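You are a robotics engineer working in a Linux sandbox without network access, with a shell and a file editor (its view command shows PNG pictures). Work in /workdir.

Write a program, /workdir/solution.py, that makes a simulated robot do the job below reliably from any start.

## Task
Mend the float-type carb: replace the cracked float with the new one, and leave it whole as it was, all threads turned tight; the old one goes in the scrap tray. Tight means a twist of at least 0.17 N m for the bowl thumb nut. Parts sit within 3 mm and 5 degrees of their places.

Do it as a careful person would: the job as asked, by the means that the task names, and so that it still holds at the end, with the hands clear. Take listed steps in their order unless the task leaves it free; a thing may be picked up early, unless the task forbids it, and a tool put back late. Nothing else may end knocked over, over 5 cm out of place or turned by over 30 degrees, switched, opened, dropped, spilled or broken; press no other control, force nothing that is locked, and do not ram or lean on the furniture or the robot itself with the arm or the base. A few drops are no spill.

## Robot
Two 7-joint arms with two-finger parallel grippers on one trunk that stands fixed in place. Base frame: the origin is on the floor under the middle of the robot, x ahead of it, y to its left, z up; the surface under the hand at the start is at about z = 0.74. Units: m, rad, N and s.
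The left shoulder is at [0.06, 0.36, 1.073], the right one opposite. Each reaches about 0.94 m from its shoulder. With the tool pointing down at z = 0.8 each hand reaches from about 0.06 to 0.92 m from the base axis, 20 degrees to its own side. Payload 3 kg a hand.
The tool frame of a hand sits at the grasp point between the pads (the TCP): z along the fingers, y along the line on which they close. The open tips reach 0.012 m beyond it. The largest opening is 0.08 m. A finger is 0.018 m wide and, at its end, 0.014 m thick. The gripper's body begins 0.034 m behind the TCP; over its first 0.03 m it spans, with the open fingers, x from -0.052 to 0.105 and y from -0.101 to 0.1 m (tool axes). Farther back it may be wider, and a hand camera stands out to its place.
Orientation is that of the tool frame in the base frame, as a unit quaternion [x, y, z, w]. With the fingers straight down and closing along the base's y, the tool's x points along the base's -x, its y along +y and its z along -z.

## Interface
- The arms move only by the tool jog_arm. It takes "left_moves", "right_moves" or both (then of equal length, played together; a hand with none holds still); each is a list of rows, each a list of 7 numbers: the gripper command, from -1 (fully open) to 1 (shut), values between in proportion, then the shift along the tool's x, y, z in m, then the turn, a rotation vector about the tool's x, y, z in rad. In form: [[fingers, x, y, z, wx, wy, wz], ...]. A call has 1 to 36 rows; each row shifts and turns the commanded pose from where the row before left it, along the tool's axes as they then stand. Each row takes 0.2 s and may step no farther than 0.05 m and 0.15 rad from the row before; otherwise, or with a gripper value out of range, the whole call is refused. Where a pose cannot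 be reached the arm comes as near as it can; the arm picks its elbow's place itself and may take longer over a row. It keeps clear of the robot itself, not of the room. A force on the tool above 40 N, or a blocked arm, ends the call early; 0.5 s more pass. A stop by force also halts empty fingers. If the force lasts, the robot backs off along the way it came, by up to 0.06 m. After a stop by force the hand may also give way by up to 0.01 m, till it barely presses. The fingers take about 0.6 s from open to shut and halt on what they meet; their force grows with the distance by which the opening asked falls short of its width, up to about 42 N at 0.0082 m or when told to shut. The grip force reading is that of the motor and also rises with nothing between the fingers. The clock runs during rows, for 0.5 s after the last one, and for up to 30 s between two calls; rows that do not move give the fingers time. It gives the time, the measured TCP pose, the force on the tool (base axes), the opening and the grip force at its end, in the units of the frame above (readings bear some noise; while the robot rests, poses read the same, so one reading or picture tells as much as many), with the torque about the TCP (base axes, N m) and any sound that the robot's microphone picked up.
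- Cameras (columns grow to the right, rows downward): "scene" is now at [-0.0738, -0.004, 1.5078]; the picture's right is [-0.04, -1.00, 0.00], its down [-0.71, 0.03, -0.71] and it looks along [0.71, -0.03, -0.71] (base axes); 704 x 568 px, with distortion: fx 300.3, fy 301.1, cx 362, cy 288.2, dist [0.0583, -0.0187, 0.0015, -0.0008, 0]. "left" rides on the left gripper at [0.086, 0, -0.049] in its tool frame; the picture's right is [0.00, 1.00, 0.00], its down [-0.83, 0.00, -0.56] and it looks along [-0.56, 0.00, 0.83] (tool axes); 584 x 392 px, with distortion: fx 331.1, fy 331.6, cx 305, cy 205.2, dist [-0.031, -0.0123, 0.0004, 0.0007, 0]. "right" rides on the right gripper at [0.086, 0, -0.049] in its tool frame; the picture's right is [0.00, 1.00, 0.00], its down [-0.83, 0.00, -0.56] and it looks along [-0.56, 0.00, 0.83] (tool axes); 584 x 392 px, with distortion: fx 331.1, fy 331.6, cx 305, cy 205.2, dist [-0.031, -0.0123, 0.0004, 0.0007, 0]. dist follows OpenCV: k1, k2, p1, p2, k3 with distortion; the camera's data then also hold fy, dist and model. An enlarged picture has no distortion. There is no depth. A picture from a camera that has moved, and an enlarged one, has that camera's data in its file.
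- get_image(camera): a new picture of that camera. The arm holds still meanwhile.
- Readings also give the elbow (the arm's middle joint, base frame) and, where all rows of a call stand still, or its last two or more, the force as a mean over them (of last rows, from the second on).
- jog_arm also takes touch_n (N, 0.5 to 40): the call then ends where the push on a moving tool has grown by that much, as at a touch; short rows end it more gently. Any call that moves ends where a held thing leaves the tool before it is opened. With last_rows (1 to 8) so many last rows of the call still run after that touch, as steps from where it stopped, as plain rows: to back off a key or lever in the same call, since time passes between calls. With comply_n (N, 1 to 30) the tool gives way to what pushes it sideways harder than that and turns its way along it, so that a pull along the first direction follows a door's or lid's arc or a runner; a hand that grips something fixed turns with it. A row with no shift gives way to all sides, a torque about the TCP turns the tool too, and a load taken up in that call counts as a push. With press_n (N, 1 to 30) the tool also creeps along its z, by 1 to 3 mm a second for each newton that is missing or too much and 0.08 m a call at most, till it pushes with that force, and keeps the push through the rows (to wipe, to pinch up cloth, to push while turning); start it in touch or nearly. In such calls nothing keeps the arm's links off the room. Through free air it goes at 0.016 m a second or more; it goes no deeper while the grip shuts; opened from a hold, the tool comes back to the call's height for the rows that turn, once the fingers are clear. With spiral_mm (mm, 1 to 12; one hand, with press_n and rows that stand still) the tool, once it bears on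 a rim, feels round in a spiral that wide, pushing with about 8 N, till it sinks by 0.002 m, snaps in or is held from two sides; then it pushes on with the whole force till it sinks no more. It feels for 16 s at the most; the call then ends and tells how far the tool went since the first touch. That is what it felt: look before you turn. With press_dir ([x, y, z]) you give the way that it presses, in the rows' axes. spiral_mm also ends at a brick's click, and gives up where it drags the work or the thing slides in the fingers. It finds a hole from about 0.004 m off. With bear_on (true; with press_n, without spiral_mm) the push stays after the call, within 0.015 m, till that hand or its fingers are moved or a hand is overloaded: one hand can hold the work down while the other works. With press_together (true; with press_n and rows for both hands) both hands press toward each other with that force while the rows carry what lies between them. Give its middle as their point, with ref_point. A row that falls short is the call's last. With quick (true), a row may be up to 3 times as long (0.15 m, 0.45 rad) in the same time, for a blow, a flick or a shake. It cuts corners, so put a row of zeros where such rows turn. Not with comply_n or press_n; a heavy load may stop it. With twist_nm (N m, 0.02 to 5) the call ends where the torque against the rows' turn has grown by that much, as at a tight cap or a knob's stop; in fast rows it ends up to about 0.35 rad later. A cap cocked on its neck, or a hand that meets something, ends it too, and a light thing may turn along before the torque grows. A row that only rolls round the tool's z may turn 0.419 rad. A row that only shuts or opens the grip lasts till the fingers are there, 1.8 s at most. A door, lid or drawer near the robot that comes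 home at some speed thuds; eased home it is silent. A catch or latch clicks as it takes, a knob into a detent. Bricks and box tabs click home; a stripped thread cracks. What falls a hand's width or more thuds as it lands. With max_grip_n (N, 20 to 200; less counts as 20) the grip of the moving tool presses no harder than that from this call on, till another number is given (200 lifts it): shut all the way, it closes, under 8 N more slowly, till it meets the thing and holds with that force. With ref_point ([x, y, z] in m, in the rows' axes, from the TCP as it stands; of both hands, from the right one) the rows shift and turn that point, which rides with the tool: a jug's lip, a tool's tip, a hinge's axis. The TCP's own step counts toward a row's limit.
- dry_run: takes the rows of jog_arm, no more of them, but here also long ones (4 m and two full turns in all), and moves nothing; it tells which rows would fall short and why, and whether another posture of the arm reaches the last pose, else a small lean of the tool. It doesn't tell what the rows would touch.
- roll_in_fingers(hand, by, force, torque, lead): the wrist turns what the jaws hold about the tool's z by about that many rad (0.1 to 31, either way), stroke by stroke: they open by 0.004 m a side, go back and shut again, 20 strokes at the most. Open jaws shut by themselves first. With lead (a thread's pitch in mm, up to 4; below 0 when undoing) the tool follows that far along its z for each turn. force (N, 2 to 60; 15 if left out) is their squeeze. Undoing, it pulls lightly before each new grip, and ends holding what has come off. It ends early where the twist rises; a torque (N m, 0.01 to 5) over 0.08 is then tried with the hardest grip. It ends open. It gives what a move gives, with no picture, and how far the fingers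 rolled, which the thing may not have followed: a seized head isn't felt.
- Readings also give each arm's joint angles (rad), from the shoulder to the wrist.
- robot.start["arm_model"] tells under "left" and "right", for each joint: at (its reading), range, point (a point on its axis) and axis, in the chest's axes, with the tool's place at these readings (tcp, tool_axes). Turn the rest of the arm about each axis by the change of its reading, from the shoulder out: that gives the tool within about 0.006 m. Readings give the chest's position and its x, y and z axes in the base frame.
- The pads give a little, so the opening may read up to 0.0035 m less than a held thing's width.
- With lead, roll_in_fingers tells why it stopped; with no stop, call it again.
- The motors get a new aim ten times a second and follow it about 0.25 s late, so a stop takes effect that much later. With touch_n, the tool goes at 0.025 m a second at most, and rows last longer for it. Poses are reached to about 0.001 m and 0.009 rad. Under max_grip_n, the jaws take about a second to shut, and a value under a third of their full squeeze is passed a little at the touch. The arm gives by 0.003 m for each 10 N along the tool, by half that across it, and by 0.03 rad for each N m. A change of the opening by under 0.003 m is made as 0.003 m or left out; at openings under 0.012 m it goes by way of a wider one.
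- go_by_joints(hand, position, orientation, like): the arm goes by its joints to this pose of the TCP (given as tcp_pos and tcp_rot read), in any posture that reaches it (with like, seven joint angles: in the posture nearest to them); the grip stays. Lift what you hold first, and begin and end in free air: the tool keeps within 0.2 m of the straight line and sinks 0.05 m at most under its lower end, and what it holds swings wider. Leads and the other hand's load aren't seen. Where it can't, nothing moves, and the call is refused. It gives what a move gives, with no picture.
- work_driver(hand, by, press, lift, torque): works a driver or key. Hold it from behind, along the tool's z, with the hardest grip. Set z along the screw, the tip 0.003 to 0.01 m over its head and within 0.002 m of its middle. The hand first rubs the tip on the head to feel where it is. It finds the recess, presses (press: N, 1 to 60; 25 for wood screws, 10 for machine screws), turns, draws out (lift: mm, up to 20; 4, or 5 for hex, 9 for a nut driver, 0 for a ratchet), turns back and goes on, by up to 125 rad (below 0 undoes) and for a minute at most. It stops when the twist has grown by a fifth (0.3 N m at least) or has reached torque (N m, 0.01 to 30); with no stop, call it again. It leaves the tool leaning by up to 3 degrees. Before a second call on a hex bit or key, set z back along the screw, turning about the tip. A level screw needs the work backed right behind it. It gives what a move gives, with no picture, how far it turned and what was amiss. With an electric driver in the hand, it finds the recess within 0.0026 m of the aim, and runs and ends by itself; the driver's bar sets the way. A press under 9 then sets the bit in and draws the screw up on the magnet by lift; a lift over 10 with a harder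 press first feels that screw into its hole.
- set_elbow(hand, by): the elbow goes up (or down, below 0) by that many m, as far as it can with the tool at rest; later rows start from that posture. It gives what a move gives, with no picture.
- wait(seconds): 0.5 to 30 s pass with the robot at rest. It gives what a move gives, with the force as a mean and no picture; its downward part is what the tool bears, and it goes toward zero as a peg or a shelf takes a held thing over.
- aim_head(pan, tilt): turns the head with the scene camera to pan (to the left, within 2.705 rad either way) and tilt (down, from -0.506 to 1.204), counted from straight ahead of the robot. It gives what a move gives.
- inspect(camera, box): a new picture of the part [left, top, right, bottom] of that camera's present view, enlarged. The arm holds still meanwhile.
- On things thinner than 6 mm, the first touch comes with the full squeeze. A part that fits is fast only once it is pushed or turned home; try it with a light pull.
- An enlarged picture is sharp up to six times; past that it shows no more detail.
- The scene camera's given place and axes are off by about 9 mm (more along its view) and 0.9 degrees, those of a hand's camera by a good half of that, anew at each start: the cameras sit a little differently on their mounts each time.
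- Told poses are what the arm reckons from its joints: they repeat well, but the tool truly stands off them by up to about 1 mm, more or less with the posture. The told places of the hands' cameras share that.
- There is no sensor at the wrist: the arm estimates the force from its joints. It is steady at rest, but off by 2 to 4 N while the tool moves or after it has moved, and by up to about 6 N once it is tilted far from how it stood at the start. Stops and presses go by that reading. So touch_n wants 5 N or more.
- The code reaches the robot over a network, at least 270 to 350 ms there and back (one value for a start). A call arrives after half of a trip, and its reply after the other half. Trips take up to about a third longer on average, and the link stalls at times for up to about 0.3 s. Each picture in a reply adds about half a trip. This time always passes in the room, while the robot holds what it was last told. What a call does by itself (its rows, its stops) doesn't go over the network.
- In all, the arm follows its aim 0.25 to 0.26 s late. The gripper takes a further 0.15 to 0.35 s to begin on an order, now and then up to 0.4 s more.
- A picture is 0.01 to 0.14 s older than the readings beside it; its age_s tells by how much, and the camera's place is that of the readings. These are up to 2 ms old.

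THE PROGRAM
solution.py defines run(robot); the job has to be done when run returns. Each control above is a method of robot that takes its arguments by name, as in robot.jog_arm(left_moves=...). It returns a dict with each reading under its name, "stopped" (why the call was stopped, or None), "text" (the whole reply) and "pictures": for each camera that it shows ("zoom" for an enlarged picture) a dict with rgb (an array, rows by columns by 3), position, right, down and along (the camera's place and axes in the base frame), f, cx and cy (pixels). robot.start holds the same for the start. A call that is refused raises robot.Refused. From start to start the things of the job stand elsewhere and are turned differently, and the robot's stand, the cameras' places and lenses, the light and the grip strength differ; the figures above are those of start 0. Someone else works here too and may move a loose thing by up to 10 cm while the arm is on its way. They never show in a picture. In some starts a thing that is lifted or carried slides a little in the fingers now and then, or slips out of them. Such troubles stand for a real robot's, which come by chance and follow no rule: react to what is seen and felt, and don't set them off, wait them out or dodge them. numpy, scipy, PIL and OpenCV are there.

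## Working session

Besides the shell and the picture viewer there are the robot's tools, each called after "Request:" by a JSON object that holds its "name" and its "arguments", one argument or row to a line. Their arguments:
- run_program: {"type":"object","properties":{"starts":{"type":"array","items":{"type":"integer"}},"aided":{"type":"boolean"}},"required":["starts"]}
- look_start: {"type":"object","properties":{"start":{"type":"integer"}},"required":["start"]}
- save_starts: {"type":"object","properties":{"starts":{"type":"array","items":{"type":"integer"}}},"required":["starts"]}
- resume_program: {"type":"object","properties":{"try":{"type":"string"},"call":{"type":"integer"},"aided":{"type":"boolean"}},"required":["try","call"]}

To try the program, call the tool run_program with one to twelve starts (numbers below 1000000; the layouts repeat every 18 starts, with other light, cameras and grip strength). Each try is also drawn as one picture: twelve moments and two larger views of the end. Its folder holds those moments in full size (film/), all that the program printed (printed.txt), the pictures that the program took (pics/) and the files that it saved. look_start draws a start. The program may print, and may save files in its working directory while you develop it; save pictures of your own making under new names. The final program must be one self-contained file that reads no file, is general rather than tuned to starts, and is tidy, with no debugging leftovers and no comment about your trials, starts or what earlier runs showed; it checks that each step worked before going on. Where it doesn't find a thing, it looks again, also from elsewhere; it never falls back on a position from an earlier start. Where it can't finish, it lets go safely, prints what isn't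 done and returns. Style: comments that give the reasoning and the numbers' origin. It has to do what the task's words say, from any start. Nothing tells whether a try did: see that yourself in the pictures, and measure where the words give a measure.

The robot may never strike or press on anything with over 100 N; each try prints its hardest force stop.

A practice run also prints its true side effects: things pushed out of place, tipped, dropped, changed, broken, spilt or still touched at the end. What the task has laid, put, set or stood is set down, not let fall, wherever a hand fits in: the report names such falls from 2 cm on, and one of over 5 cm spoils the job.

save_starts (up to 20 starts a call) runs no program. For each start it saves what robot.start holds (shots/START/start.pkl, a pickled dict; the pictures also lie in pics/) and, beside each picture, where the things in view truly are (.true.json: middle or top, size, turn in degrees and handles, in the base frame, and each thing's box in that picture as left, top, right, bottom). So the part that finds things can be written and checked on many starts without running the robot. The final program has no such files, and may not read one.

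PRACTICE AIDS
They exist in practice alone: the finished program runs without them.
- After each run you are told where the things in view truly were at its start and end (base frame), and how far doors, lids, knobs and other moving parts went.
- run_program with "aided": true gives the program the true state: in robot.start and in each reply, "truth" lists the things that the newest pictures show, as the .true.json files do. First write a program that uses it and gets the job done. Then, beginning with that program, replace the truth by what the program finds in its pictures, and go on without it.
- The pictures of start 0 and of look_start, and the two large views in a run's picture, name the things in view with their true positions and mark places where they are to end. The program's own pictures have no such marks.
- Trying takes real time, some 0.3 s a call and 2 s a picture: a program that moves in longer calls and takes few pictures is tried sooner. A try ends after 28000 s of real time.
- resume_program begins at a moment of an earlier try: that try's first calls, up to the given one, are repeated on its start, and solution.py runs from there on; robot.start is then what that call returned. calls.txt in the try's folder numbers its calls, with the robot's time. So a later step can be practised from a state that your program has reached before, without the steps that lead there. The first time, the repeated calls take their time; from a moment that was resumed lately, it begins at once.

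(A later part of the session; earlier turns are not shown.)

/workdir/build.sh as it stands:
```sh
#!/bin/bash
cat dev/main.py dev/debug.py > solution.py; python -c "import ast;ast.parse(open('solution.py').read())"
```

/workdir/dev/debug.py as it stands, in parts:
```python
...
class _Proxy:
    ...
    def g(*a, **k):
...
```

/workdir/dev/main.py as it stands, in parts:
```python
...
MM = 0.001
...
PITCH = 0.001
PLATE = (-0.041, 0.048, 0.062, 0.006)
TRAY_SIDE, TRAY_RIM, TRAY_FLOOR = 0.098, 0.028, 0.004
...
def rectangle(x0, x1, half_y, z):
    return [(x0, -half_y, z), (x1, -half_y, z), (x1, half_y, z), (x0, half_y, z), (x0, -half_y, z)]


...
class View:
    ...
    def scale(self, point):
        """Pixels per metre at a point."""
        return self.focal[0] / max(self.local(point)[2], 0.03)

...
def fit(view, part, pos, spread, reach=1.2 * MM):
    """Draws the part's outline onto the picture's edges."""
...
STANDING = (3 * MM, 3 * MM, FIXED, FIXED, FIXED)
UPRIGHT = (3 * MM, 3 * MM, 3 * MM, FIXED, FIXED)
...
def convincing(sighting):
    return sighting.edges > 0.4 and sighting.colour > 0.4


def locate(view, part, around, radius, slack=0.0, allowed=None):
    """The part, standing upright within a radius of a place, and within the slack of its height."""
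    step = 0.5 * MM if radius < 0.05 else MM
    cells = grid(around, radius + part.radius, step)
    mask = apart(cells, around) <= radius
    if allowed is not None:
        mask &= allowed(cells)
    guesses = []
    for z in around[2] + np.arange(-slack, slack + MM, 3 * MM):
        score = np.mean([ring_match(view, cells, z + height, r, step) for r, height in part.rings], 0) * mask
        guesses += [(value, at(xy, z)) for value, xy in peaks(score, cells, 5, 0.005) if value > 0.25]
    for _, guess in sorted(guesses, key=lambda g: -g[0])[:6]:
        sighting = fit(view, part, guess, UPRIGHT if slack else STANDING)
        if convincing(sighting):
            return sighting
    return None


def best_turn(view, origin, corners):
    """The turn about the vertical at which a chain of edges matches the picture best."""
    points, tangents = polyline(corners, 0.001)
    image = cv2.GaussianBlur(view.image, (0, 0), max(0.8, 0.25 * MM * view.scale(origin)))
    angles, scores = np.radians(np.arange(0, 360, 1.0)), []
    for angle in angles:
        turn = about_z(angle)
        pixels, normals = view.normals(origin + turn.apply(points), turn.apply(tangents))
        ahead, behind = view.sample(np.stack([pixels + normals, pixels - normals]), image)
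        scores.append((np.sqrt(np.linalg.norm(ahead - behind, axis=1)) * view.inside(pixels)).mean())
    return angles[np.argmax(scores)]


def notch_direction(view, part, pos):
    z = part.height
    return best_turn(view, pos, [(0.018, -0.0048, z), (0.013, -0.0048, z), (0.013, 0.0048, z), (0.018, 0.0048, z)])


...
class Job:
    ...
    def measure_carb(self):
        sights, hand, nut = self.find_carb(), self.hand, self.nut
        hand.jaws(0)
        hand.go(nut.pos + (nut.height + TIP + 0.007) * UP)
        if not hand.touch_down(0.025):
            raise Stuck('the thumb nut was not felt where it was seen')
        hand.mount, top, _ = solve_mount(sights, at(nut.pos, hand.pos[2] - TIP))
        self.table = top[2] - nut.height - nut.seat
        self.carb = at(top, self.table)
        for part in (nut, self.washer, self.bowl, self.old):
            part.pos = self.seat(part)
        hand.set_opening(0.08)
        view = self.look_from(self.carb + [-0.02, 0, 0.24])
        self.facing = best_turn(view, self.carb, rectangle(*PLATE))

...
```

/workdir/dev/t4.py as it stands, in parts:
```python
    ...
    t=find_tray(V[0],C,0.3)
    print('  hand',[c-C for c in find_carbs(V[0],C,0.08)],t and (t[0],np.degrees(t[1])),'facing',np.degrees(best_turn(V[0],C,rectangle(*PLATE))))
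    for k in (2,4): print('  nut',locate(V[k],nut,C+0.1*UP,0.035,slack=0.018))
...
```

```bash
cd /workdir; python - <<'E'
import re
s=open('dev/main.py').read()
s=s.replace('''def best_turn(view, origin, corners):''','''def best_turn(view, origin, corners, blur, degrees=range(360)):''')
s=s.replace("max(0.8, 0.25 * MM * view.scale(origin))","max(0.8, blur * view.scale(origin))")
s=s.replace("np.radians(np.arange(0, 360, 1.0)), []","np.radians(degrees), []")
s=s.replace("(0.018, 0.0048, z)])","(0.018, 0.0048, z)], 0.3 * MM)")
s=s.replace("best_turn(view, self.carb, rectangle(*PLATE))","best_turn(view, self.carb, rectangle(*PLATE), 1.5 * MM, range(90, 270))")
s=s.replace("PLATE = (-0.041, 0.048, 0.062, 0.006)","PLATE = (-0.042, 0.047, 0.0613, 0.006)")
s=s.replace('''    for _, guess in sorted(guesses, key=lambda g: -g[0])[:6]:
        sighting = fit(view, part, guess, UPRIGHT if slack else STANDING)
        if convincing(sighting):
            return sighting
    return None
''','''    sightings = (fit(view, part, guess, UPRIGHT if slack else STANDING)
                 for _, guess in sorted(guesses, key=lambda g: -g[0])[:6])
    return max(filter(convincing, sightings), key=lambda s: s.edges, default=None)
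''')
open('dev/main.py','w').write(s)
s=open('dev/t4.py').read()
s=s.replace("np.degrees(best_turn(V[0],C,rectangle(*PLATE)))","[np.degrees(best_turn(v,C,rectangle(*PLATE),1.5*MM,range(90,270))) for v in V[:2]]")
open('dev/t4.py','w').write(s)
E
python dev/t4.py | grep -E "hand|nut" | sed 's/np.float64//g; s/array//g; s/lean=([^)]*)//' | cut -c1-150; ./build.sh
```

```text
  hand [([ 0.008, -0.002,  0.   ])] (([ 0.5686, -0.1044,  0.74  ]), (9.462319374084473)) facing [(180.0), (180.0)]
  nut Sighting(pos=([ 0.6681, -0.0001,  0.8426]), , edges=(0.8466167839205995), colour=(1.0))
  nut Sighting(pos=([ 0.6701, -0.0025,  0.8423]), , edges=(0.866010704819037), colour=(0.9755021201239692))
  hand [([ 0.006, -0.002,  0.   ])] (([ 0.7732, -0.1671,  0.74  ]), (14.826483726501467)) facing [(180.0), (180.0)]
  nut Sighting(pos=([0.7693, 0.0001, 0.8401]), , edges=(0.8211480484527796), colour=(1.0))
  nut Sighting(pos=([ 0.7695, -0.0019,  0.8418]), , edges=(0.872096366622821), colour=(0.8119843800862631))
  hand [([0.006, 0.   , 0.   ])] (([ 0.7034, -0.2078,  0.74  ]), (14.420777320861818)) facing [(181.0), (181.0)]
  nut Sighting(pos=([ 0.6685, -0.0996,  0.8417]), , edges=(0.899260748000372), colour=(1.0))
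  nut Sighting(pos=([ 0.67  , -0.1008,  0.841 ]), , edges=(0.8525555669044962), colour=(1.0))
  hand [([ 0.006, -0.002,  0.   ])] (([ 0.6218, -0.2684,  0.74  ]), (63.43495178222657)) facing [(179.0), (180.0)]
  nut Sighting(pos=([ 0.6688, -0.0502,  0.8425]), , edges=(0.8875977392910289), colour=(1.0))
  nut Sighting(pos=([ 0.6705, -0.0508,  0.8405]), , edges=(0.8507273148517219), colour=(0.9909557766384549))
  hand [([ 0.004, -0.002,  0.   ])] (([ 0.601 , -0.0626,  0.74  ]), (76.67550659179688)) facing [(175.0), (175.0)]
  nut Sighting(pos=([0.6683, 0.0499, 0.841 ]), , edges=(0.8632129487537202), colour=(1.0))
  nut Sighting(pos=([0.669 , 0.0512, 0.8411]), , edges=(0.8887926996970663), colour=(1.0))
  hand [([ 0.006, -0.002,  0.   ])] (([ 0.7347, -0.0938,  0.74  ]), (60.068492889404304)) facing [(181.0), (181.0)]
  nut Sighting(pos=([0.7188, 0.0994, 0.8402]), , edges=(0.8873046044589711), colour=(1.0))
  nut Sighting(pos=([0.7193, 0.1003, 0.8404]), , edges=(0.8332715715680804), colour=(1.0))
```

Request:
{"name": "run_program", "arguments": {
  "starts": [15,7],
  "aided": true
}}

```text
start 15: the program ran to its end; ended at 558 s after 312 calls; force stops 0; side effects: none; picture: runs/012_start15/film.png
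truly, at the start (base frame, m): new float middle [0.544, 0.015, 0.749], turned -25.0 degrees; float bowl middle [0.67, 0.0, 0.817], turned -90.0 degrees; fiber washer middle [0.67, 0.0, 0.838], turned -90.0 degrees; bowl thumb nut middle [0.67, 0.0, 0.847], turned -90.0 degrees; scrap tray top [0.705, -0.159, 0.744], turned -76.0 degrees; push rod middle [0.773, 0.271, 0.801], turned -90.0 degrees; head nut middle [0.59, 0.33, 0.748], turned -90.0 degrees; push rod middle [0.774, 0.321, 0.801], turned -90.0 degrees; rocker arm middle [0.685, 0.295, 0.746], turned -90.0 degrees; head nut middle [0.59, 0.38, 0.748], turned -90.0 degrees; rocker arm middle [0.685, 0.35, 0.746], turned -90.0 degrees; push rod stand middle [0.775, 0.295, 0.758], turned -90.0 degrees; scrap tray middle [0.705, -0.159, 0.754], turned -76.0 degrees; rocker nut middle [0.65, 0.415, 0.749], turned -90.0 degrees; head nut middle [0.59, 0.43, 0.748], turned -90.0 degrees; washer peg middle [0.741, 0.075, 0.754], turned -91.0 degrees
truly, at the end (base frame, m): new float middle [0.67, 0.0, 0.811], turned -89.0 degrees; float bowl middle [0.67, 0.0, 0.817], turned -90.0 degrees; fiber washer middle [0.532, -0.034, 0.742], turned 103.0 degrees; bowl thumb nut middle [0.547, 0.095, 0.747], turned 93.0 degrees; cracked float middle [0.703, -0.158, 0.753], turned -33.0 degrees; scrap tray top [0.705, -0.159, 0.744], turned -76.0 degrees; washer peg middle [0.741, 0.075, 0.754], turned -91.0 degrees; scrap tray middle [0.705, -0.159, 0.754], turned -76.0 degrees; head nut middle [0.59, 0.48, 0.748], turned -90.0 degrees; head nut middle [0.59, 0.43, 0.748], turned -90.0 degrees; head nut middle [0.59, 0.33, 0.748], turned -90.0 degrees; head nut middle [0.59, 0.38, 0.748], turned -90.0 degrees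; rocker arm middle [0.685, 0.295, 0.746], turned -90.0 degrees; rocker nut middle [0.65, 0.47, 0.749], turned -90.0 degrees; push rod middle [0.773, 0.271, 0.801], turned -90.0 degrees; rocker nut middle [0.65, 0.415, 0.749], turned -90.0 degrees
Not done: the arm was blocked on its way
t 557.5 calls 312

start 7: the program ran to its end; ended at 314 s after 192 calls; force stops 0; side effects: none; picture: runs/012_start7/film.png
truly, at the start (base frame, m): new float middle [0.489, 0.056, 0.749], turned 130.0 degrees; float bowl middle [0.67, -0.05, 0.817], turned -90.0 degrees; fiber washer middle [0.67, -0.05, 0.838], turned -90.0 degrees; bowl thumb nut middle [0.67, -0.05, 0.847], turned -90.0 degrees; scrap tray top [0.628, -0.277, 0.744], turned -116.0 degrees; head nut middle [0.59, 0.28, 0.748], turned -90.0 degrees; washer peg middle [0.691, 0.141, 0.754], turned -74.0 degrees; push rod middle [0.773, 0.221, 0.801], turned -90.0 degrees; rocker arm middle [0.685, 0.245, 0.746], turned -90.0 degrees; head nut middle [0.59, 0.33, 0.748], turned -90.0 degrees; push rod middle [0.774, 0.271, 0.801], turned -90.0 degrees; rocker arm middle [0.685, 0.3, 0.746], turned -90.0 degrees; rocker nut middle [0.65, 0.365, 0.749], turned -90.0 degrees; head nut middle [0.59, 0.38, 0.748], turned -90.0 degrees; push rod stand middle [0.775, 0.245, 0.758], turned -90.0 degrees; scrap tray middle [0.628, -0.277, 0.754], turned -116.0 degrees
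truly, at the end (base frame, m): new float middle [0.489, 0.056, 0.749], turned 130.0 degrees; float bowl middle [0.57, -0.146, 0.759], turned -90.0 degrees; fiber washer middle [0.538, 0.006, 0.742], turned -91.0 degrees; bowl thumb nut middle [0.529, -0.083, 0.747], turned 95.0 degrees; cracked float middle [0.626, -0.275, 0.753], turned -73.0 degrees; scrap tray top [0.628, -0.277, 0.744], turned -116.0 degrees; carburetor leaflet middle [0.913, -0.228, 0.873], turned -88.0 degrees; scrap tray middle [0.628, -0.277, 0.754], turned -116.0 degrees; head nut middle [0.59, 0.43, 0.748], turned -90.0 degrees; head nut middle [0.59, 0.38, 0.748], turned -90.0 degrees; head nut middle [0.59, 0.33, 0.748], turned -90.0 degrees; rocker nut middle [0.65, 0.42, 0.749], turned -90.0 degrees; rocker nut middle [0.65, 0.365, 0.749], turned -90.0 degrees; head nut middle [0.59, 0.28, 0.748], turned -90.0 degrees; blue valve spring middle [0.71, 0.42, 0.752], turned -90.0 degrees; blue valve spring middle [0.71, 0.365, 0.752], turned -90.0 degrees
Not done: the new float is out of reach
t 313.2 calls 192
```

```bash
cd /workdir; cat > lg.sh <<'E'
#!/bin/bash
# high-level log of a run
grep -vE '^ *[0-9]+ +[0-9.]+ +\. ' $1/log.txt | sed 's/   */ /g; s/ \[0.[0-9]s\]//; s/lean=\[ *-\?0\. *-\?0\. *\]//; s/float64//g' | cut -c1-${2:-200}
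E
chmod +x lg.sh; ./lg.sh runs/012_start7 175
```

```text
 0 0.0 > measure_carb 
 4 5.6 < find_tray v0 [0.62 0. 0.74] 0.45 = ([ 0.627 -0.2458 0.74 ],1.121)
 4 5.6 < find_carbs v0 [0.62 0. 0.74] 0.35 = ([ 0.692 -0.028 0.74 ],[ 0.612 -0.024 0.74 ])
 6 9.6 < find_carbs v1 [ 0.692 -0.028 0.74 ] 0.08 = ([ 0.674 -0.05 0.74 ])
 6 9.6 > calibrate thumb nut
 8 11.2 < locate v2 thumb nut [ 0.674 -0.05 0.84 ] 0.035 = S([ 0.672 -0.0488 0.8305]  e=0.86 c=1.00) TRUE [0.67, -0.05] z[0.84, 0.854] yaw-90.0 tilt0
 10 14.8 < locate v3 thumb nut [ 0.6711 -0.0488 0.84 ] 0.035 = S([ 0.6691 -0.0495 0.84 ]  e=0.86 c=0.95) TRUE [0.67, -0.05] z[0.84, 0.854] yaw-90.0 tilt0
 12 18.5 < locate v4 thumb nut [ 0.6704 -0.0501 0.84 ] 0.035 = S([ 0.6697 -0.0501 0.8393]  e=0.86 c=1.00) TRUE [0.67, -0.05] z[0.84, 0.854] yaw-90.0 tilt0
 14 20.6 < locate v5 thumb nut [ 0.6704 -0.0501 0.84 ] 0.035 = S([ 0.6679 -0.0487 0.8381]  e=0.84 c=1.00) TRUE [0.67, -0.05] z[0.84, 0.854] yaw-90.0 tilt0
 16 22.6 < locate v6 thumb nut [ 0.6703 -0.05 0.84 ] 0.035 = S([ 0.6728 -0.0539 0.843 ]  e=0.83 c=1.00) TRUE [0.67, -0.05] z[0.84, 0.854] yaw-90.0 tilt0
 18 24.5 < locate v7 thumb nut [ 0.6705 -0.0501 0.84 ] 0.035 = S([ 0.6719 -0.0503 0.8414]  e=0.85 c=1.00) TRUE [0.67, -0.05] z[0.84, 0.854] yaw-90.0 tilt0
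 20 28.1 < locate v8 thumb nut [ 0.6705 -0.0501 0.84 ] 0.035 = S([ 0.6703 -0.0536 0.8437]  e=0.84 c=0.94) TRUE [0.67, -0.05] z[0.84, 0.854] yaw-90.0 tilt0
 20 28.1 mount [ 4.26 -3.48 -14.74] [-0.24 0.01 -0.89] [ 0.6704 -0.05 0.854 ] 1.6
 22 31.8 < locate v9 thumb nut [ 0.6704 -0.05 0.84 ] 0.035 = S([ 0.6664 -0.0505 0.844 ]  e=0.90 c=1.00) TRUE [0.67, -0.05] z[0.84, 0.854] yaw-90.0 tilt0
 22 31.8 mount [ 4.27 -3.33 -14.67] [-0.2 -0. -0.89] [ 0.6704 -0.0501 0.854 ] 1.7
 22 31.8 < calibrate = ((v2,[ 0.002 -0.0197 0.1754]),(v3,[ 0.0025 -0.0175 0.1748]),(v4,[ 0.0011 -0.0334 0.2018]),(v5,[ 0.05 -0.0207 0.0975])) 
 25 38.3 mount [ 4.27 -3.33 -15.38] [-0.19 0. -0.89] [ 0.6704 -0.0501 0.8547] 1.8
 28 41.2 > find_tray 
 30 43.7 < find_tray v11 [ 0.627 -0.2458 0.7407] 0.3 = ([ 0.6268 -0.2742 0.7407],1.107)
 30 43.7 > find new float
 32 46.1 < locate v12 new float [ 0.7019 -0.0494 0.7407] 0.27 = S([ 0.8569 -0.0795 0.7407]  e=0.51 c=0.67) TRUE [0.489, 0.056] z[0.74, 0.759] yaw130.0 tilt0
 32 46.1 < spot v12 new float = [ 0.8569 -0.0795 0.7407] TRUE [0.489, 0.056] z[0.74, 0.759] yaw130.0 tilt0
 36 49.5 < stereo v14 v13 0.7407 = <(1112, 3)>
 36 49.5 > bring thumb nut bench
 36 49.5 > take_off thumb nut
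 42 58.3 < look_in_hand thumb nut [-0. 0. 0.0137] = ([0.0016 0. 0.0126],[ 0.0044 -0.0053 0. ],0.8827) TRUE [0.67, -0.05] z[0.84, 0.854] yaw-90.0 tilt0
 42 58.3 > unscrew 
 84 132.2 < comes_away = False
 90 144.3 < comes_away = False
101 160.9 < comes_away = True
101 160.9 < unscrew = True 
102 161.9 < take_off = True 
102 161.9 > park thumb nut
105 169.1 < bare_room v16 <(161, 161, 2)> 0.7407 0.002 = <(161, 161)>
105 169.1 > set_down thumb nut [ 0.5304 -0.0821 0.7407] 0
109 181.4 < set_down = True 
109 181.4 > find thumb nut
112 184.0 < locate v17 thumb nut [ 0.5946 -0.0827 0.7407] 0.27 = S([ 0.5295 -0.0831 0.7407]  e=0.92 c=1.00) TRUE [0.529, -0.083] z[0.74, 0.754] yaw95.0 tilt0
112 184.0 < spot v17 thumb nut = [ 0.5295 -0.0831 0.7407] TRUE [0.529, -0.083] z[0.74, 0.754] yaw95.0 tilt0
112 184.0 > bring fibre washer bench
112 184.0 > take_off fibre washer
122 196.4 < look_in_hand fibre washer [-0.0008 -0. 0.0117] = ([-0.0028 0.0002 0.0129],[ 0.0001 0.019 -0.0001],0.8118) TRUE [0.67, -0.05] z[0.837, 0.841] yaw-90.0 tilt0
123 198.3 < take_off = True 
123 198.3 > park fibre washer
126 201.3 < bare_room v19 <(161, 161, 2)> 0.7407 0.002 = <(161, 161)>
126 201.3 > set_down fibre washer [0.5384 0.0059 0.7407] 0
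130 213.4 < set_down = True 
130 213.4 > find fibre washer
133 216.0 < locate v20 fibre washer [0.6014 0.006 0.7407] 0.27 = S([0.5385 0.0055 0.7407]  e=0.94 c=1.00) TRUE [0.538, 0.006] z[0.74, 0.744] yaw-91.0 tilt0
133 216.0 < spot v20 fibre washer = [0.5385 0.0055 0.7407] TRUE [0.538, 0.006] z[0.74, 0.744] yaw-91.0 tilt0
133 216.0 > bring float bowl bench
133 216.0 > take_off float bowl
138 224.6 < look_in_hand float bowl [-0.0003 0. 0.0305] = ([ 0.0004 -0.0002 0.0296],[ 0.0007 -0.0014 0. ],0.8575) TRUE [0.67, -0.05] z[0.798, 0.837] yaw-90.0 tilt0
139 228.0 < take_off = True 
139 228.0 > park float bowl
142 230.9 < bare_room v22 <(161, 161, 2)> 0.7407 0.002 = <(161, 161)>
142 230.9 > set_down float bowl [ 0.5704 -0.1461 0.7407] 0
146 243.0 < set_down = True 
146 243.0 > find float bowl
149 245.5 < locate v23 float bowl [ 0.6338 -0.1466 0.7407] 0.27 = S([ 0.5706 -0.1464 0.7407]  e=0.82 c=0.89) TRUE [0.57, -0.146] z[0.74, 0.778] yaw-90.0 tilt0
149 245.5 < spot v23 float bowl = [ 0.5706 -0.1464 0.7407] TRUE [0.57, -0.146] z[0.74, 0.778] yaw-90.0 tilt0
149 245.5 > bring cracked float tray
149 245.5 > take_off cracked float
159 259.6 < look_in_hand cracked float [-0.0001 -0. 0.0199] = ([0.0007 0.0003 0.02 ],[0.0046 0.0085 0. ],0.7825) TRUE [0.67, -0.05] z[0.802, 0.821] yaw-90.0 tilt0
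160 262.9 < take_off = True 
160 262.9 > scrap cracked float
160 262.9 > find_tray 
163 266.6 < find_tray v25 [ 0.6268 -0.2742 0.7407] 0.3 = ([ 0.6271 -0.2748 0.7407],1.12)
167 270.4 < stereo v27 v26 0.7407 = <(1131, 3)>
167 270.4 > set_down cracked float [ 0.6271 -0.2748 0.7447] 0.3
171 283.1 < set_down = True 
171 283.1 > find cracked float
174 286.1 < locate v28 cracked float [ 0.691 -0.2747 0.7407] 0.27 = S([ 0.6279 -0.2748 0.7407]  e=0.65 c=0.99) TRUE [0.626, -0.275] z[0.744, 0.763] yaw-73.0 tilt0
174 286.1 < spot v28 cracked float = [ 0.6262 -0.2749 0.7447] TRUE [0.626, -0.275] z[0.744, 0.763] yaw-73.0 tilt0
174 286.1 > bring new float carb
174 286.1 > find new float
176 289.0 < locate v29 new float [ 0.8707 -0.0956 0.7407] 0.27 = S([ 0.8696 -0.2119 0.7407]  e=0.49 c=1.00) TRUE [0.489, 0.056] z[0.74, 0.759] yaw130.0 tilt0
176 289.0 < spot v29 new float = [ 0.8696 -0.2119 0.7407] TRUE [0.489, 0.056] z[0.74, 0.759] yaw130.0 tilt0
176 289.0 > take new float True ()
178 291.2 < locate v30 new float [ 0.8696 -0.2119 0.7407] 0.012 = None TRUE [0.489, 0.056] z[0.74, 0.759] yaw130.0 tilt0
182 294.4 < stereo v32 v31 0.7407 = <(2415, 3)>
182 294.4 < choose_grasp new float True () = (right,3.142,0.7) TRUE [0.489, 0.056] z[0.74, 0.759] yaw130.0 tilt0
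184 301.4 < locate v33 new float [ 0.8696 -0.2119 0.7407] 0.012 = None TRUE [0.489, 0.056] z[0.74, 0.759] yaw130.0 tilt0
184 301.4 < take = False 
184 301.4 > find new float
186 308.1 < locate v34 new float [ 0.9057 -0.2161 0.7407] 0.27 = S([ 1.0998 -0.1508 0.7407]  e=0.43 c=1.00) TRUE [0.489, 0.056] z[0.74, 0.759] yaw130.0 tilt0
186 308.1 < spot v34 new float = [ 1.0998 -0.1508 0.7407] TRUE [0.489, 0.056] z[0.74, 0.759] yaw130.0 tilt0
186 308.1 > take new float True ()
188 309.8 < locate v35 new float [ 1.0998 -0.1508 0.7407] 0.012 = None TRUE [0.489, 0.056] z[0.74, 0.759] yaw130.0 tilt0
192 313.2 < stereo v37 v36 0.7407 = <(2241, 3)>
```

```bash
cd /workdir; awk '/bring new float/{f=1} f' runs/012_start15/log.txt | sed 's/   */ /g; s/ \[0.[0-9]s\]//; s/lean=\[ *-\?0\. *-\?0\. *\]//; s/the force on the tool changed.*/touch/; s/ (right hand)//' | grep -v "< spot" | cut -c1-170 | head -120
```

```text
194 339.7 > bring new float carb
194 339.7 > find new float
195 342.5 . r 6 [0.5437 0.0148 0.8992] y0.00 ax0.002,-0.004 F [1.8, 1.1, -0.1] Tz -0.11 w 0.0468 
196 342.5 < locate v33 new float [0.5934 0.0169 0.7398] 0.27 = S([0.5431 0.0151 0.7398]  e=0.96 c=1.00) TRUE [0.544, 0.015] z[0.74, 0.759] yaw-25.0 tilt0
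196 342.5 > take new float True ()
197 344.4 . r 1 [0.5431 0.0158 0.9005] y-0.01 ax-0.000,-0.002 F [1.1, 1.6, -0.1] Tz -0.09 w 0.0468 
198 344.4 < locate v34 new float [0.5431 0.0151 0.7398] 0.012 = S([0.5437 0.0153 0.7398]  e=0.68 c=0.99) TRUE [0.544, 0.015] z[0.74, 0.759] yaw-25.0 tilt0
198 344.4 < notch_direction v34 new float [0.5437 0.0153 0.7398] = 1.187 TRUE [0.544, 0.015] z[0.74, 0.759] yaw-25.0 tilt0
198 344.4 < choose_grasp new float True () = (right,3.665,0) TRUE [0.544, 0.015] z[0.74, 0.759] yaw-25.0 tilt0
199 351.1 . r 26 [0.5427 0.0157 0.8998] y-2.61 ax-0.004,-0.001 F [0.7, 1.4, 0.8] Tz 0.12 w 0.0526 
200 351.1 < locate v35 new float [0.5431 0.0151 0.7398] 0.012 = S([0.5437 0.0153 0.7398]  e=0.71 c=1.00) TRUE [0.544, 0.015] z[0.74, 0.759] yaw-25.0 tilt0
200 351.1 < notch_direction v35 new float [0.5437 0.0153 0.7398] = 1.117 TRUE [0.544, 0.015] z[0.74, 0.759] yaw-25.0 tilt0
201 357.4 . r 3 {'touch_n': 8} [0.5439 0.0157 0.7831] y-2.62 ax0.001,0.004 F [0.2, 0.7, 1.0] Tz 0.05 w 0.0526 
202 357.4 < locate v36 new float [0.5437 0.0153 0.7398] 0.012 = S([0.5442 0.0161 0.7398]  e=0.84 c=1.00) TRUE [0.544, 0.015] z[0.74, 0.759] yaw-25.0 tilt0
203 359.7 . r 1 {'touch_n': 8} [0.5438 0.0154 0.7631] y-2.62 ax0.001,-0.002 F [0.5, 0.1, 1.3] Tz -0.1 w 0.0526 
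204 360.9 . r 1 [0.5437 0.0151 0.7597] y-2.62 ax0.001,-0.002 F [0.9, 0.1, 1.8] Tz -0.1 w 0.0526 
205 362.9 . r 2 {'max_grip_n': 42} [0.5436 0.0151 0.7598] y-2.62 ax0.001,-0.002 F [0.9, 0.2, 1.8] Tz -0.1 w 0.0386 
206 362.9 < look_in_hand new float [ 0.0002 -0. 0.02 ] = ([ 0.0011 -0.0003 0.0196],[-0.0004 0.0009 0. ],0.8238) TRUE [0.544, 0.015] z[0.74, 0.759] yaw-25.0 tilt0
206 362.9 < take = True 
206 362.9 > put_on new float
207 365.2 . r 4 [0.5433 0.0145 0.8997] y-2.63 ax-0.003,0.003 F [-0.2, 1.2, 0.8] Tz 0.01 w 0.0386 
208 367.8 . r 8 [0.6701 0.0009 0.8997] y2.56 ax0.002,0.001 F [-1.8, 1.9, 0.4] Tz -0.05 w 0.0386 
209 368.9 . r 1 [ 0.6694 -0.0006 0.8835] y2.54 ax-0.003,0.003 F [0.2, 0.8, 0.0] Tz 0.11 w 0.0386 
210 368.9 < look_in_hand new float [ 0.0002 -0. 0.02 ] = ([0.0017 0.0006 0.02 ],[-0.001 -0.0005 0. ],0.8275) TRUE [0.67, -0.001] z[0.863, 0.883] yaw-90.0 tilt0
210 368.9 > park new float
211 370.7 . r 1 [ 0.6691 -0.0013 0.8994] y2.55 ax0.006,-0.006 F [1.3, 1.1, 0.1] Tz -0.06 w 0.0386 
212 375.2 . r 18 [ 0.5006 -0.0003 0.9199] y0.00 ax-0.002,0.006 F [0.8, 0.7, 0.6] Tz -0.12 w 0.0386 
213 375.2 < bare_room v39 <(161, 161, 2)> 0.7398 0.002 = <(161, 161)>
214 377.7 . r 4 [0.4204 0.0996 0.9198] y0.00 ax-0.004,-0.002 F [0.8, 0.3, 1.6] Tz -0.12 w 0.0386 
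215 377.7 < bare_room v40 <(161, 161, 2)> 0.7398 0.002 = <(161, 161)>
215 377.7 > set_down new float [0.4659 0.1717 0.7398] 0
216 379.8 . r 3 [0.4659 0.1716 0.9001] y-0.01 ax0.006,-0.000 F [-0.1, 2.1, 0.4] Tz -0.04 w 0.0386 
217 385.9 . r 4 {'touch_n': 8} [0.4655 0.1719 0.7681] y0.00 ax-0.006,-0.002 F [-1.2, 1.6, 0.8] Tz 0.15 w 0.0386 
218 389.1 . r 11 {'touch_n': 6} [0.4665 0.1719 0.7597] y-0.00 ax-0.002,0.000 F [-0.5, 1.3, 0.5] Tz 0.08 w 0.0386 STOP in row 11: touch
219 390.8 . r 2 [0.4655 0.1722 0.7597] y-0.00 ax-0.004,0.000 F [-0.4, 1.6, 0.3] Tz 0.09 w 0.0468 
219 390.8 < set_down = True 
219 390.8 > find new float
220 392.6 . r 4 [0.4651 0.1713 0.8999] y-0.00 ax0.004,-0.002 F [0.2, 0.9, 0.6] Tz 0.05 w 0.0468 
221 393.7 . r 1 [0.4658 0.1722 0.8995] y-0.00 ax0.004,-0.002 F [0.2, 0.8, 0.3] Tz 0.02 w 0.0468 
222 393.7 < locate v41 new float [0.5167 0.175 0.7398] 0.27 = S([0.465 0.1717 0.7398]  e=0.95 c=1.00) TRUE [0.466, 0.172] z[0.74, 0.759] yaw125.0 tilt0
222 393.7 > take new float True ()
223 395.7 . r 1 [0.4649 0.1722 0.8997] y0.00 ax-0.002,0.004 F [-0.2, 1.3, -0.2] Tz -0.03 w 0.0468 
224 395.7 < locate v42 new float [0.465 0.1717 0.7398] 0.012 = S([0.4653 0.1719 0.7398]  e=0.66 c=0.99) TRUE [0.466, 0.172] z[0.74, 0.759] yaw125.0 tilt0
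224 395.7 < notch_direction v42 new float [0.4653 0.1719 0.7398] = 3.735 TRUE [0.466, 0.172] z[0.74, 0.759] yaw125.0 tilt0
224 395.7 < choose_grasp new float True () = (right,0,0) TRUE [0.466, 0.172] z[0.74, 0.759] yaw125.0 tilt0
225 398.0 . r 1 [0.4652 0.1707 0.9004] y0.00 ax-0.002,0.004 F [0.2, 0.5, -0.3] Tz -0.04 w 0.0526 
226 398.0 < locate v43 new float [0.465 0.1717 0.7398] 0.012 = S([0.4652 0.1719 0.7398]  e=0.68 c=0.99) TRUE [0.466, 0.172] z[0.74, 0.759] yaw125.0 tilt0
226 398.0 < notch_direction v43 new float [0.4652 0.1719 0.7398] = 3.735 TRUE [0.466, 0.172] z[0.74, 0.759] yaw125.0 tilt0
227 404.1 . r 3 {'touch_n': 8} [0.465 0.1715 0.7822] y0.00 ax-0.004,-0.006 F [1.7, 1.6, 1.3] Tz -0.2 w 0.0526 
228 404.1 < locate v44 new float [0.4652 0.1719 0.7398] 0.012 = S([0.4646 0.1719 0.7398]  e=0.84 c=1.00) TRUE [0.466, 0.172] z[0.74, 0.759] yaw125.0 tilt0
229 406.4 . r 1 {'touch_n': 8} [0.4655 0.1721 0.7635] y0.00 ax0.006,0.002 F [1.5, 1.2, 1.1] Tz -0.09 w 0.0526 
230 407.5 . r 1 [0.4658 0.172 0.7597] y-0.01 ax-0.002,0.004 F [1.3, 1.4, 1.3] Tz -0.09 w 0.0526 
231 409.5 . r 2 {'max_grip_n': 42} [0.4655 0.172 0.7594] y-0.01 ax-0.002,0.004 F [1.5, 1.4, 1.3] Tz -0.09 w 0.0386 
232 409.5 < look_in_hand new float [ 0.0003 -0. 0.0196] = ([ 0.0011 -0.0001 0.0192],[ 0.0005 -0.0022 -0. ],0.8176) TRUE [0.466, 0.172] z[0.74, 0.759] yaw125.0 tilt0
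232 409.5 < take = True 
232 409.5 > put_on new float
233 411.8 . r 4 [0.4645 0.1724 0.8997] y-0.00 ax-0.002,-0.006 F [1.4, 0.3, -1.0] Tz 0.13 w 0.0386 
234 416.4 . r 18 [0.6709 0.0014 0.9012] y2.54 ax0.005,0.003 F [-0.2, 0.7, -0.2] Tz -0.01 w 0.0386 
235 417.5 . r 1 [ 0.6687 -0.0007 0.8814] y2.55 ax0.002,0.001 F [0.6, 1.2, -0.2] Tz 0.02 w 0.0386 
236 417.5 < look_in_hand new float [ 0.0003 -0. 0.0196] = ([ 0.0018 -0.0003 0.0193],[ 0.004 -0.0003 0. ],0.8413) TRUE [0.669, -0.001] z[0.862, 0.881] yaw-89.0 tilt0
237 420.1 . r 1 {'touch_n': 8} [0.6699 0.0003 0.8575] y2.55 ax-0.008,0.002 F [-0.4, 2.1, 0.0] Tz -0.15 w 0.0386 
238 421.2 . r 1 [ 0.67 -0.0008 0.8575] y2.54 ax0.002,-0.007 F [-0.3, 1.8, -0.8] Tz -0.18 w 0.0386 
239 422.3 . r 1 [0.6697 0.0004 0.8573] y2.55 ax0.001,0.002 F [-0.3, 1.8, -0.5] Tz -0.16 w 0.0386 
240 423.4 . r 1 [ 0.669 -0.0011 0.8574] y2.54 ax0.001,0.002 F [-0.2, 1.5, 0.0] Tz -0.17 w 0.0386 
241 424.4 . r 1 [0.6695 0.0006 0.8578] y2.55 ax0.001,0.002 F [0.0, 1.6, 0.4] Tz -0.15 w 0.0386 
242 425.5 . r 1 [ 0.6699 -0.0007 0.8569] y2.54 ax0.000,0.000 F [0.2, 1.6, 0.2] Tz -0.06 w 0.0386 
243 426.6 . r 1 [0.6697 0.0006 0.858 ] y2.54 ax0.000,0.000 F [0.3, 1.3, 0.0] Tz -0.01 w 0.0386 
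244 434.5 . r 34 {'touch_n': 8} [0.6694 0.0003 0.8211] y2.55 ax0.000,0.000 F [0.3, 0.9, 1.0] Tz 0.1 w 0.0386 STOP in row 34: touch
245 436.4 . r 2 [0.6694 0.0003 0.8211] y2.55 ax0.000,0.000 F [0.1, 1.1, 1.0] Tz 0.1 w 0.0488 
245 436.4 > find new float
246 437.8 . r 2 [ 0.6692 -0.0001 0.899 ] y2.55 ax0.000,0.000 F [-0.5, 1.2, 0.3] Tz -0.1 w 0.0488 
247 442.3 . r 18 [ 0.6691 -0.0002 0.8993] y-0.01 ax-0.002,-0.002 F [1.7, 1.8, 1.6] Tz 0.01 w 0.0488 
248 442.3 > bring float bowl carb
248 442.3 > find float bowl
249 445.5 . r 8 [0.3918 0.1303 0.8993] y-0.00 ax0.004,-0.002 F [1.1, 1.2, 0.7] Tz -0.05 w 0.0488 
250 445.5 < locate v48 float bowl [0.4422 0.1334 0.7398] 0.27 = S([0.3923 0.1311 0.7398]  e=0.86 c=0.93) TRUE [0.392, 0.132] z[0.74, 0.778] yaw-90.0 tilt0
250 445.5 > take float bowl True ()
250 445.5 < choose_grasp float bowl True () = (right,0,0) TRUE [0.392, 0.132] z[0.74, 0.778] yaw-90.0 tilt0
251 447.8 . r 1 [0.3922 0.1312 0.9 ] y0.00 ax0.002,-0.002 F [0.6, 1.3, 0.4] Tz -0.07 w 0.0667 
252 447.8 < locate v49 float bowl [0.3923 0.1311 0.7398] 0.012 = S([0.3922 0.1312 0.7398]  e=0.63 c=0.94) TRUE [0.392, 0.132] z[0.74, 0.778] yaw-90.0 tilt0
253 453.3 . r 3 {'touch_n': 8} [0.3915 0.1313 0.8021] y0.00 ax-0.008,-0.002 F [1.6, 1.2, 0.0] Tz -0.04 w 0.0667 
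254 453.3 < locate v50 float bowl [0.3922 0.1312 0.7398] 0.012 = S([0.3922 0.1312 0.7398]  e=0.60 c=0.74) TRUE [0.392, 0.132] z[0.74, 0.778] yaw-90.0 tilt0
255 456.0 . r 1 {'touch_n': 8} [0.393 0.1316 0.7732] y0.00 ax0.002,-0.002 F [1.9, 2.5, 1.3] Tz -0.14 w 0.0667 
256 457.1 . r 1 [0.3918 0.1311 0.7694] y0.00 ax0.002,0.008 F [1.7, 1.7, 0.8] Tz -0.09 w 0.0667 
257 459.3 . r 2 {'max_grip_n': 42} [0.3917 0.131 0.7692] y0.00 ax0.002,0.008 F [1.8, 1.8, 1.0] Tz -0.09 w 0.053 
258 459.3 < look_in_hand float bowl [-0.0005 -0. 0.0294] = ([-0.0002 -0.0002 0.0296],[0.0008 0.019 0.0002],0.8698) TRUE [0.392, 0.131] z[0.74, 0.779] yaw-90.0 tilt0
258 459.3 < take = True 
258 459.3 > put_on float bowl
259 461.9 . r 4 [0.3916 0.1309 0.8998] y-0.00 ax0.002,0.000 F [1.2, 2.7, -0.5] Tz -0.05 w 0.053 
260 464.4 . r 8 [ 0.6685 -0.0006 0.8993] y-0.00 ax-0.006,0.000 F [1.3, 1.3, -0.2] Tz -0.06 w 0.053 
261 465.6 . r 1 [ 0.6697 -0.0003 0.8921] y-0.00 ax0.004,-0.000 F [0.9, 1.2, -0.5] Tz -0.02 w 0.053 
262 465.6 < look_in_hand float bowl [-0.0005 -0. 0.0294] = ([-0.0005 -0.0006 0.029 ],[ 0.0109 0.0156 -0. ],0.8883) TRUE [0.671, 0.0] z[0.863, 0.902] yaw-90.0 tilt0
263 469.1 . r 2 {'touch_n': 8} [ 0.6697 -0.0004 0.8454] y0.00 ax0.004,-0.002 F [1.0, 1.9, -1.0] Tz -0.12 w 0.053 
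264 470.2 . r 1 [ 0.6697 -0.0002 0.8453] y0.00 ax-0.006,-0.000 F [0.7, 2.1, -1.2] Tz -0.08 w 0.053 
265 471.2 . r 1 [ 0.6694 -0.0006 0.845 ] y0.00 ax0.004,-0.002 F [0.9, 2.2, -1.3] Tz -0.06 w 0.053 
266 472.3 . r 1 [0.6695 0.0008 0.8449] y0.00 ax0.004,-0.002 F [0.8, 1.9, -1.2] Tz -0.05 w 0.053 
267 473.5 . r 1 [ 0.6692 -0.0002 0.846 ] y-0.01 ax-0.006,0.008 F [0.6, 1.5, 0.2] Tz -0.09 w 0.053 
268 474.6 . r 1 [ 0.6691 -0.0006 0.8444] y0.01 ax0.004,-0.006 F [0.9, 1.7, 0.0] Tz -0.01 w 0.053 
269 475.9 . r 1 [0.669 0.0002 0.8452] y-0.00 ax-0.008,0.004 F [0.9, 2.4, -0.1] Tz 0.06 w 0.053 
270 480.9 . r 19 {'touch_n': 8} [0.6695 0.0003 0.8271] y-0.00 ax0.002,0.002 F [0.0, 1.9, 0.8] Tz -0.04 w 0.053 STOP in row 19: touch
271 482.4 . r 2 [0.6695 0.0003 0.8271] y-0.00 ax0.002,0.002 F [0.1, 2.3, 0.6] Tz -0.04 w 0.0632 
271 482.4 > find float bowl
272 483.8 . r 2 [0.6688 0.0004 0.9 ] y0.00 ax-0.002,-0.006 F [-1.3, 1.1, 1.5] Tz 0.02 w 0.0632 
273 484.9 . r 1 [ 0.6705 -0.0003 0.899 ] y-0.00 ax-0.004,0.004 F [-0.7, 0.4, 1.2] Tz 0.05 w 0.0632 
274 484.9 > bring fibre washer carb
274 484.9 > find fibre washer
275 488.1 . r 7 [0.4474 0.0998 0.8992] y0.00 ax0.004,-0.002 F [2.4, 1.1, 0.2] Tz -0.06 w 0.0632 
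276 488.1 < locate v54 fibre washer [0.4981 0.1024 0.7398] 0.27 = S([0.448 0.0997 0.7398]  e=0.91 c=1.00) TRUE [0.449, 0.1] z[0.74, 0.744] yaw-131.0 tilt0
276 488.1 > take fibre washer True ()
276 488.1 < choose_grasp fibre washer True () = (right,0,0) TRUE [0.449, 0.1] z[0.74, 0.744] yaw-131.0 tilt0
277 490.5 . r 1 [0.448 0.0998 0.9001] y-0.01 ax0.004,-0.002 F [1.9, 1.3, 0.1] Tz -0.04 w 0.0331 
278 490.5 < locate v55 fibre washer [0.448 0.0997 0.7398] 0.012 = S([0.4484 0.0998 0.7398]  e=0.96 c=1.00) TRUE [0.449, 0.1] z[0.74, 0.744] yaw-131.0 tilt0
279 497.4 . r 4 {'touch_n': 8} [0.4486 0.1 0.7676] y0.00 ax0.002,0.006 F [0.9, 1.1, 1.6] Tz 0.0 w 0.0331 
280 497.4 < locate v56 fibre washer [0.4484 0.0998 0.7398] 0.012 = S([0.448 0.1002 0.7398]  e=0.84 c=1.00) TRUE [0.449, 0.1] z[0.74, 0.744] yaw-131.0 tilt0
281 499.4 . r 1 {'touch_n': 8} [0.4483 0.0995 0.7555] y0.00 ax-0.006,-0.004 F [1.2, 1.3, 0.9] Tz 0.05 w 0.0331 
282 501.8 . r 6 {'touch_n': 6} [0.4478 0.1005 0.7522] y-0.01 ax0.002,-0.002 F [1.7, 1.1, 0.9] Tz 0.01 w 0.0331 STOP in row 6: touch
283 503.0 . r 1 [0.4486 0.0995 0.753 ] y0.01 ax0.002,0.006 F [1.0, 1.9, 1.2] Tz 0.09 w 0.0331 
284 505.1 . r 2 {'max_grip_n': 42} [0.4485 0.0995 0.7531] y0.00 ax0.002,0.006 F [1.0, 1.8, 1.2] Tz 0.09 w 0.0183 
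285 505.1 < look_in_hand fibre washer [0.0001 0. 0.0133] = ([-0.0023 -0.0002 0.0146],[0.001 0.011 0.0001],0.866) TRUE [0.449, 0.1] z[0.74, 0.744] yaw-131.0 tilt0
285 505.1 < take = True 
```

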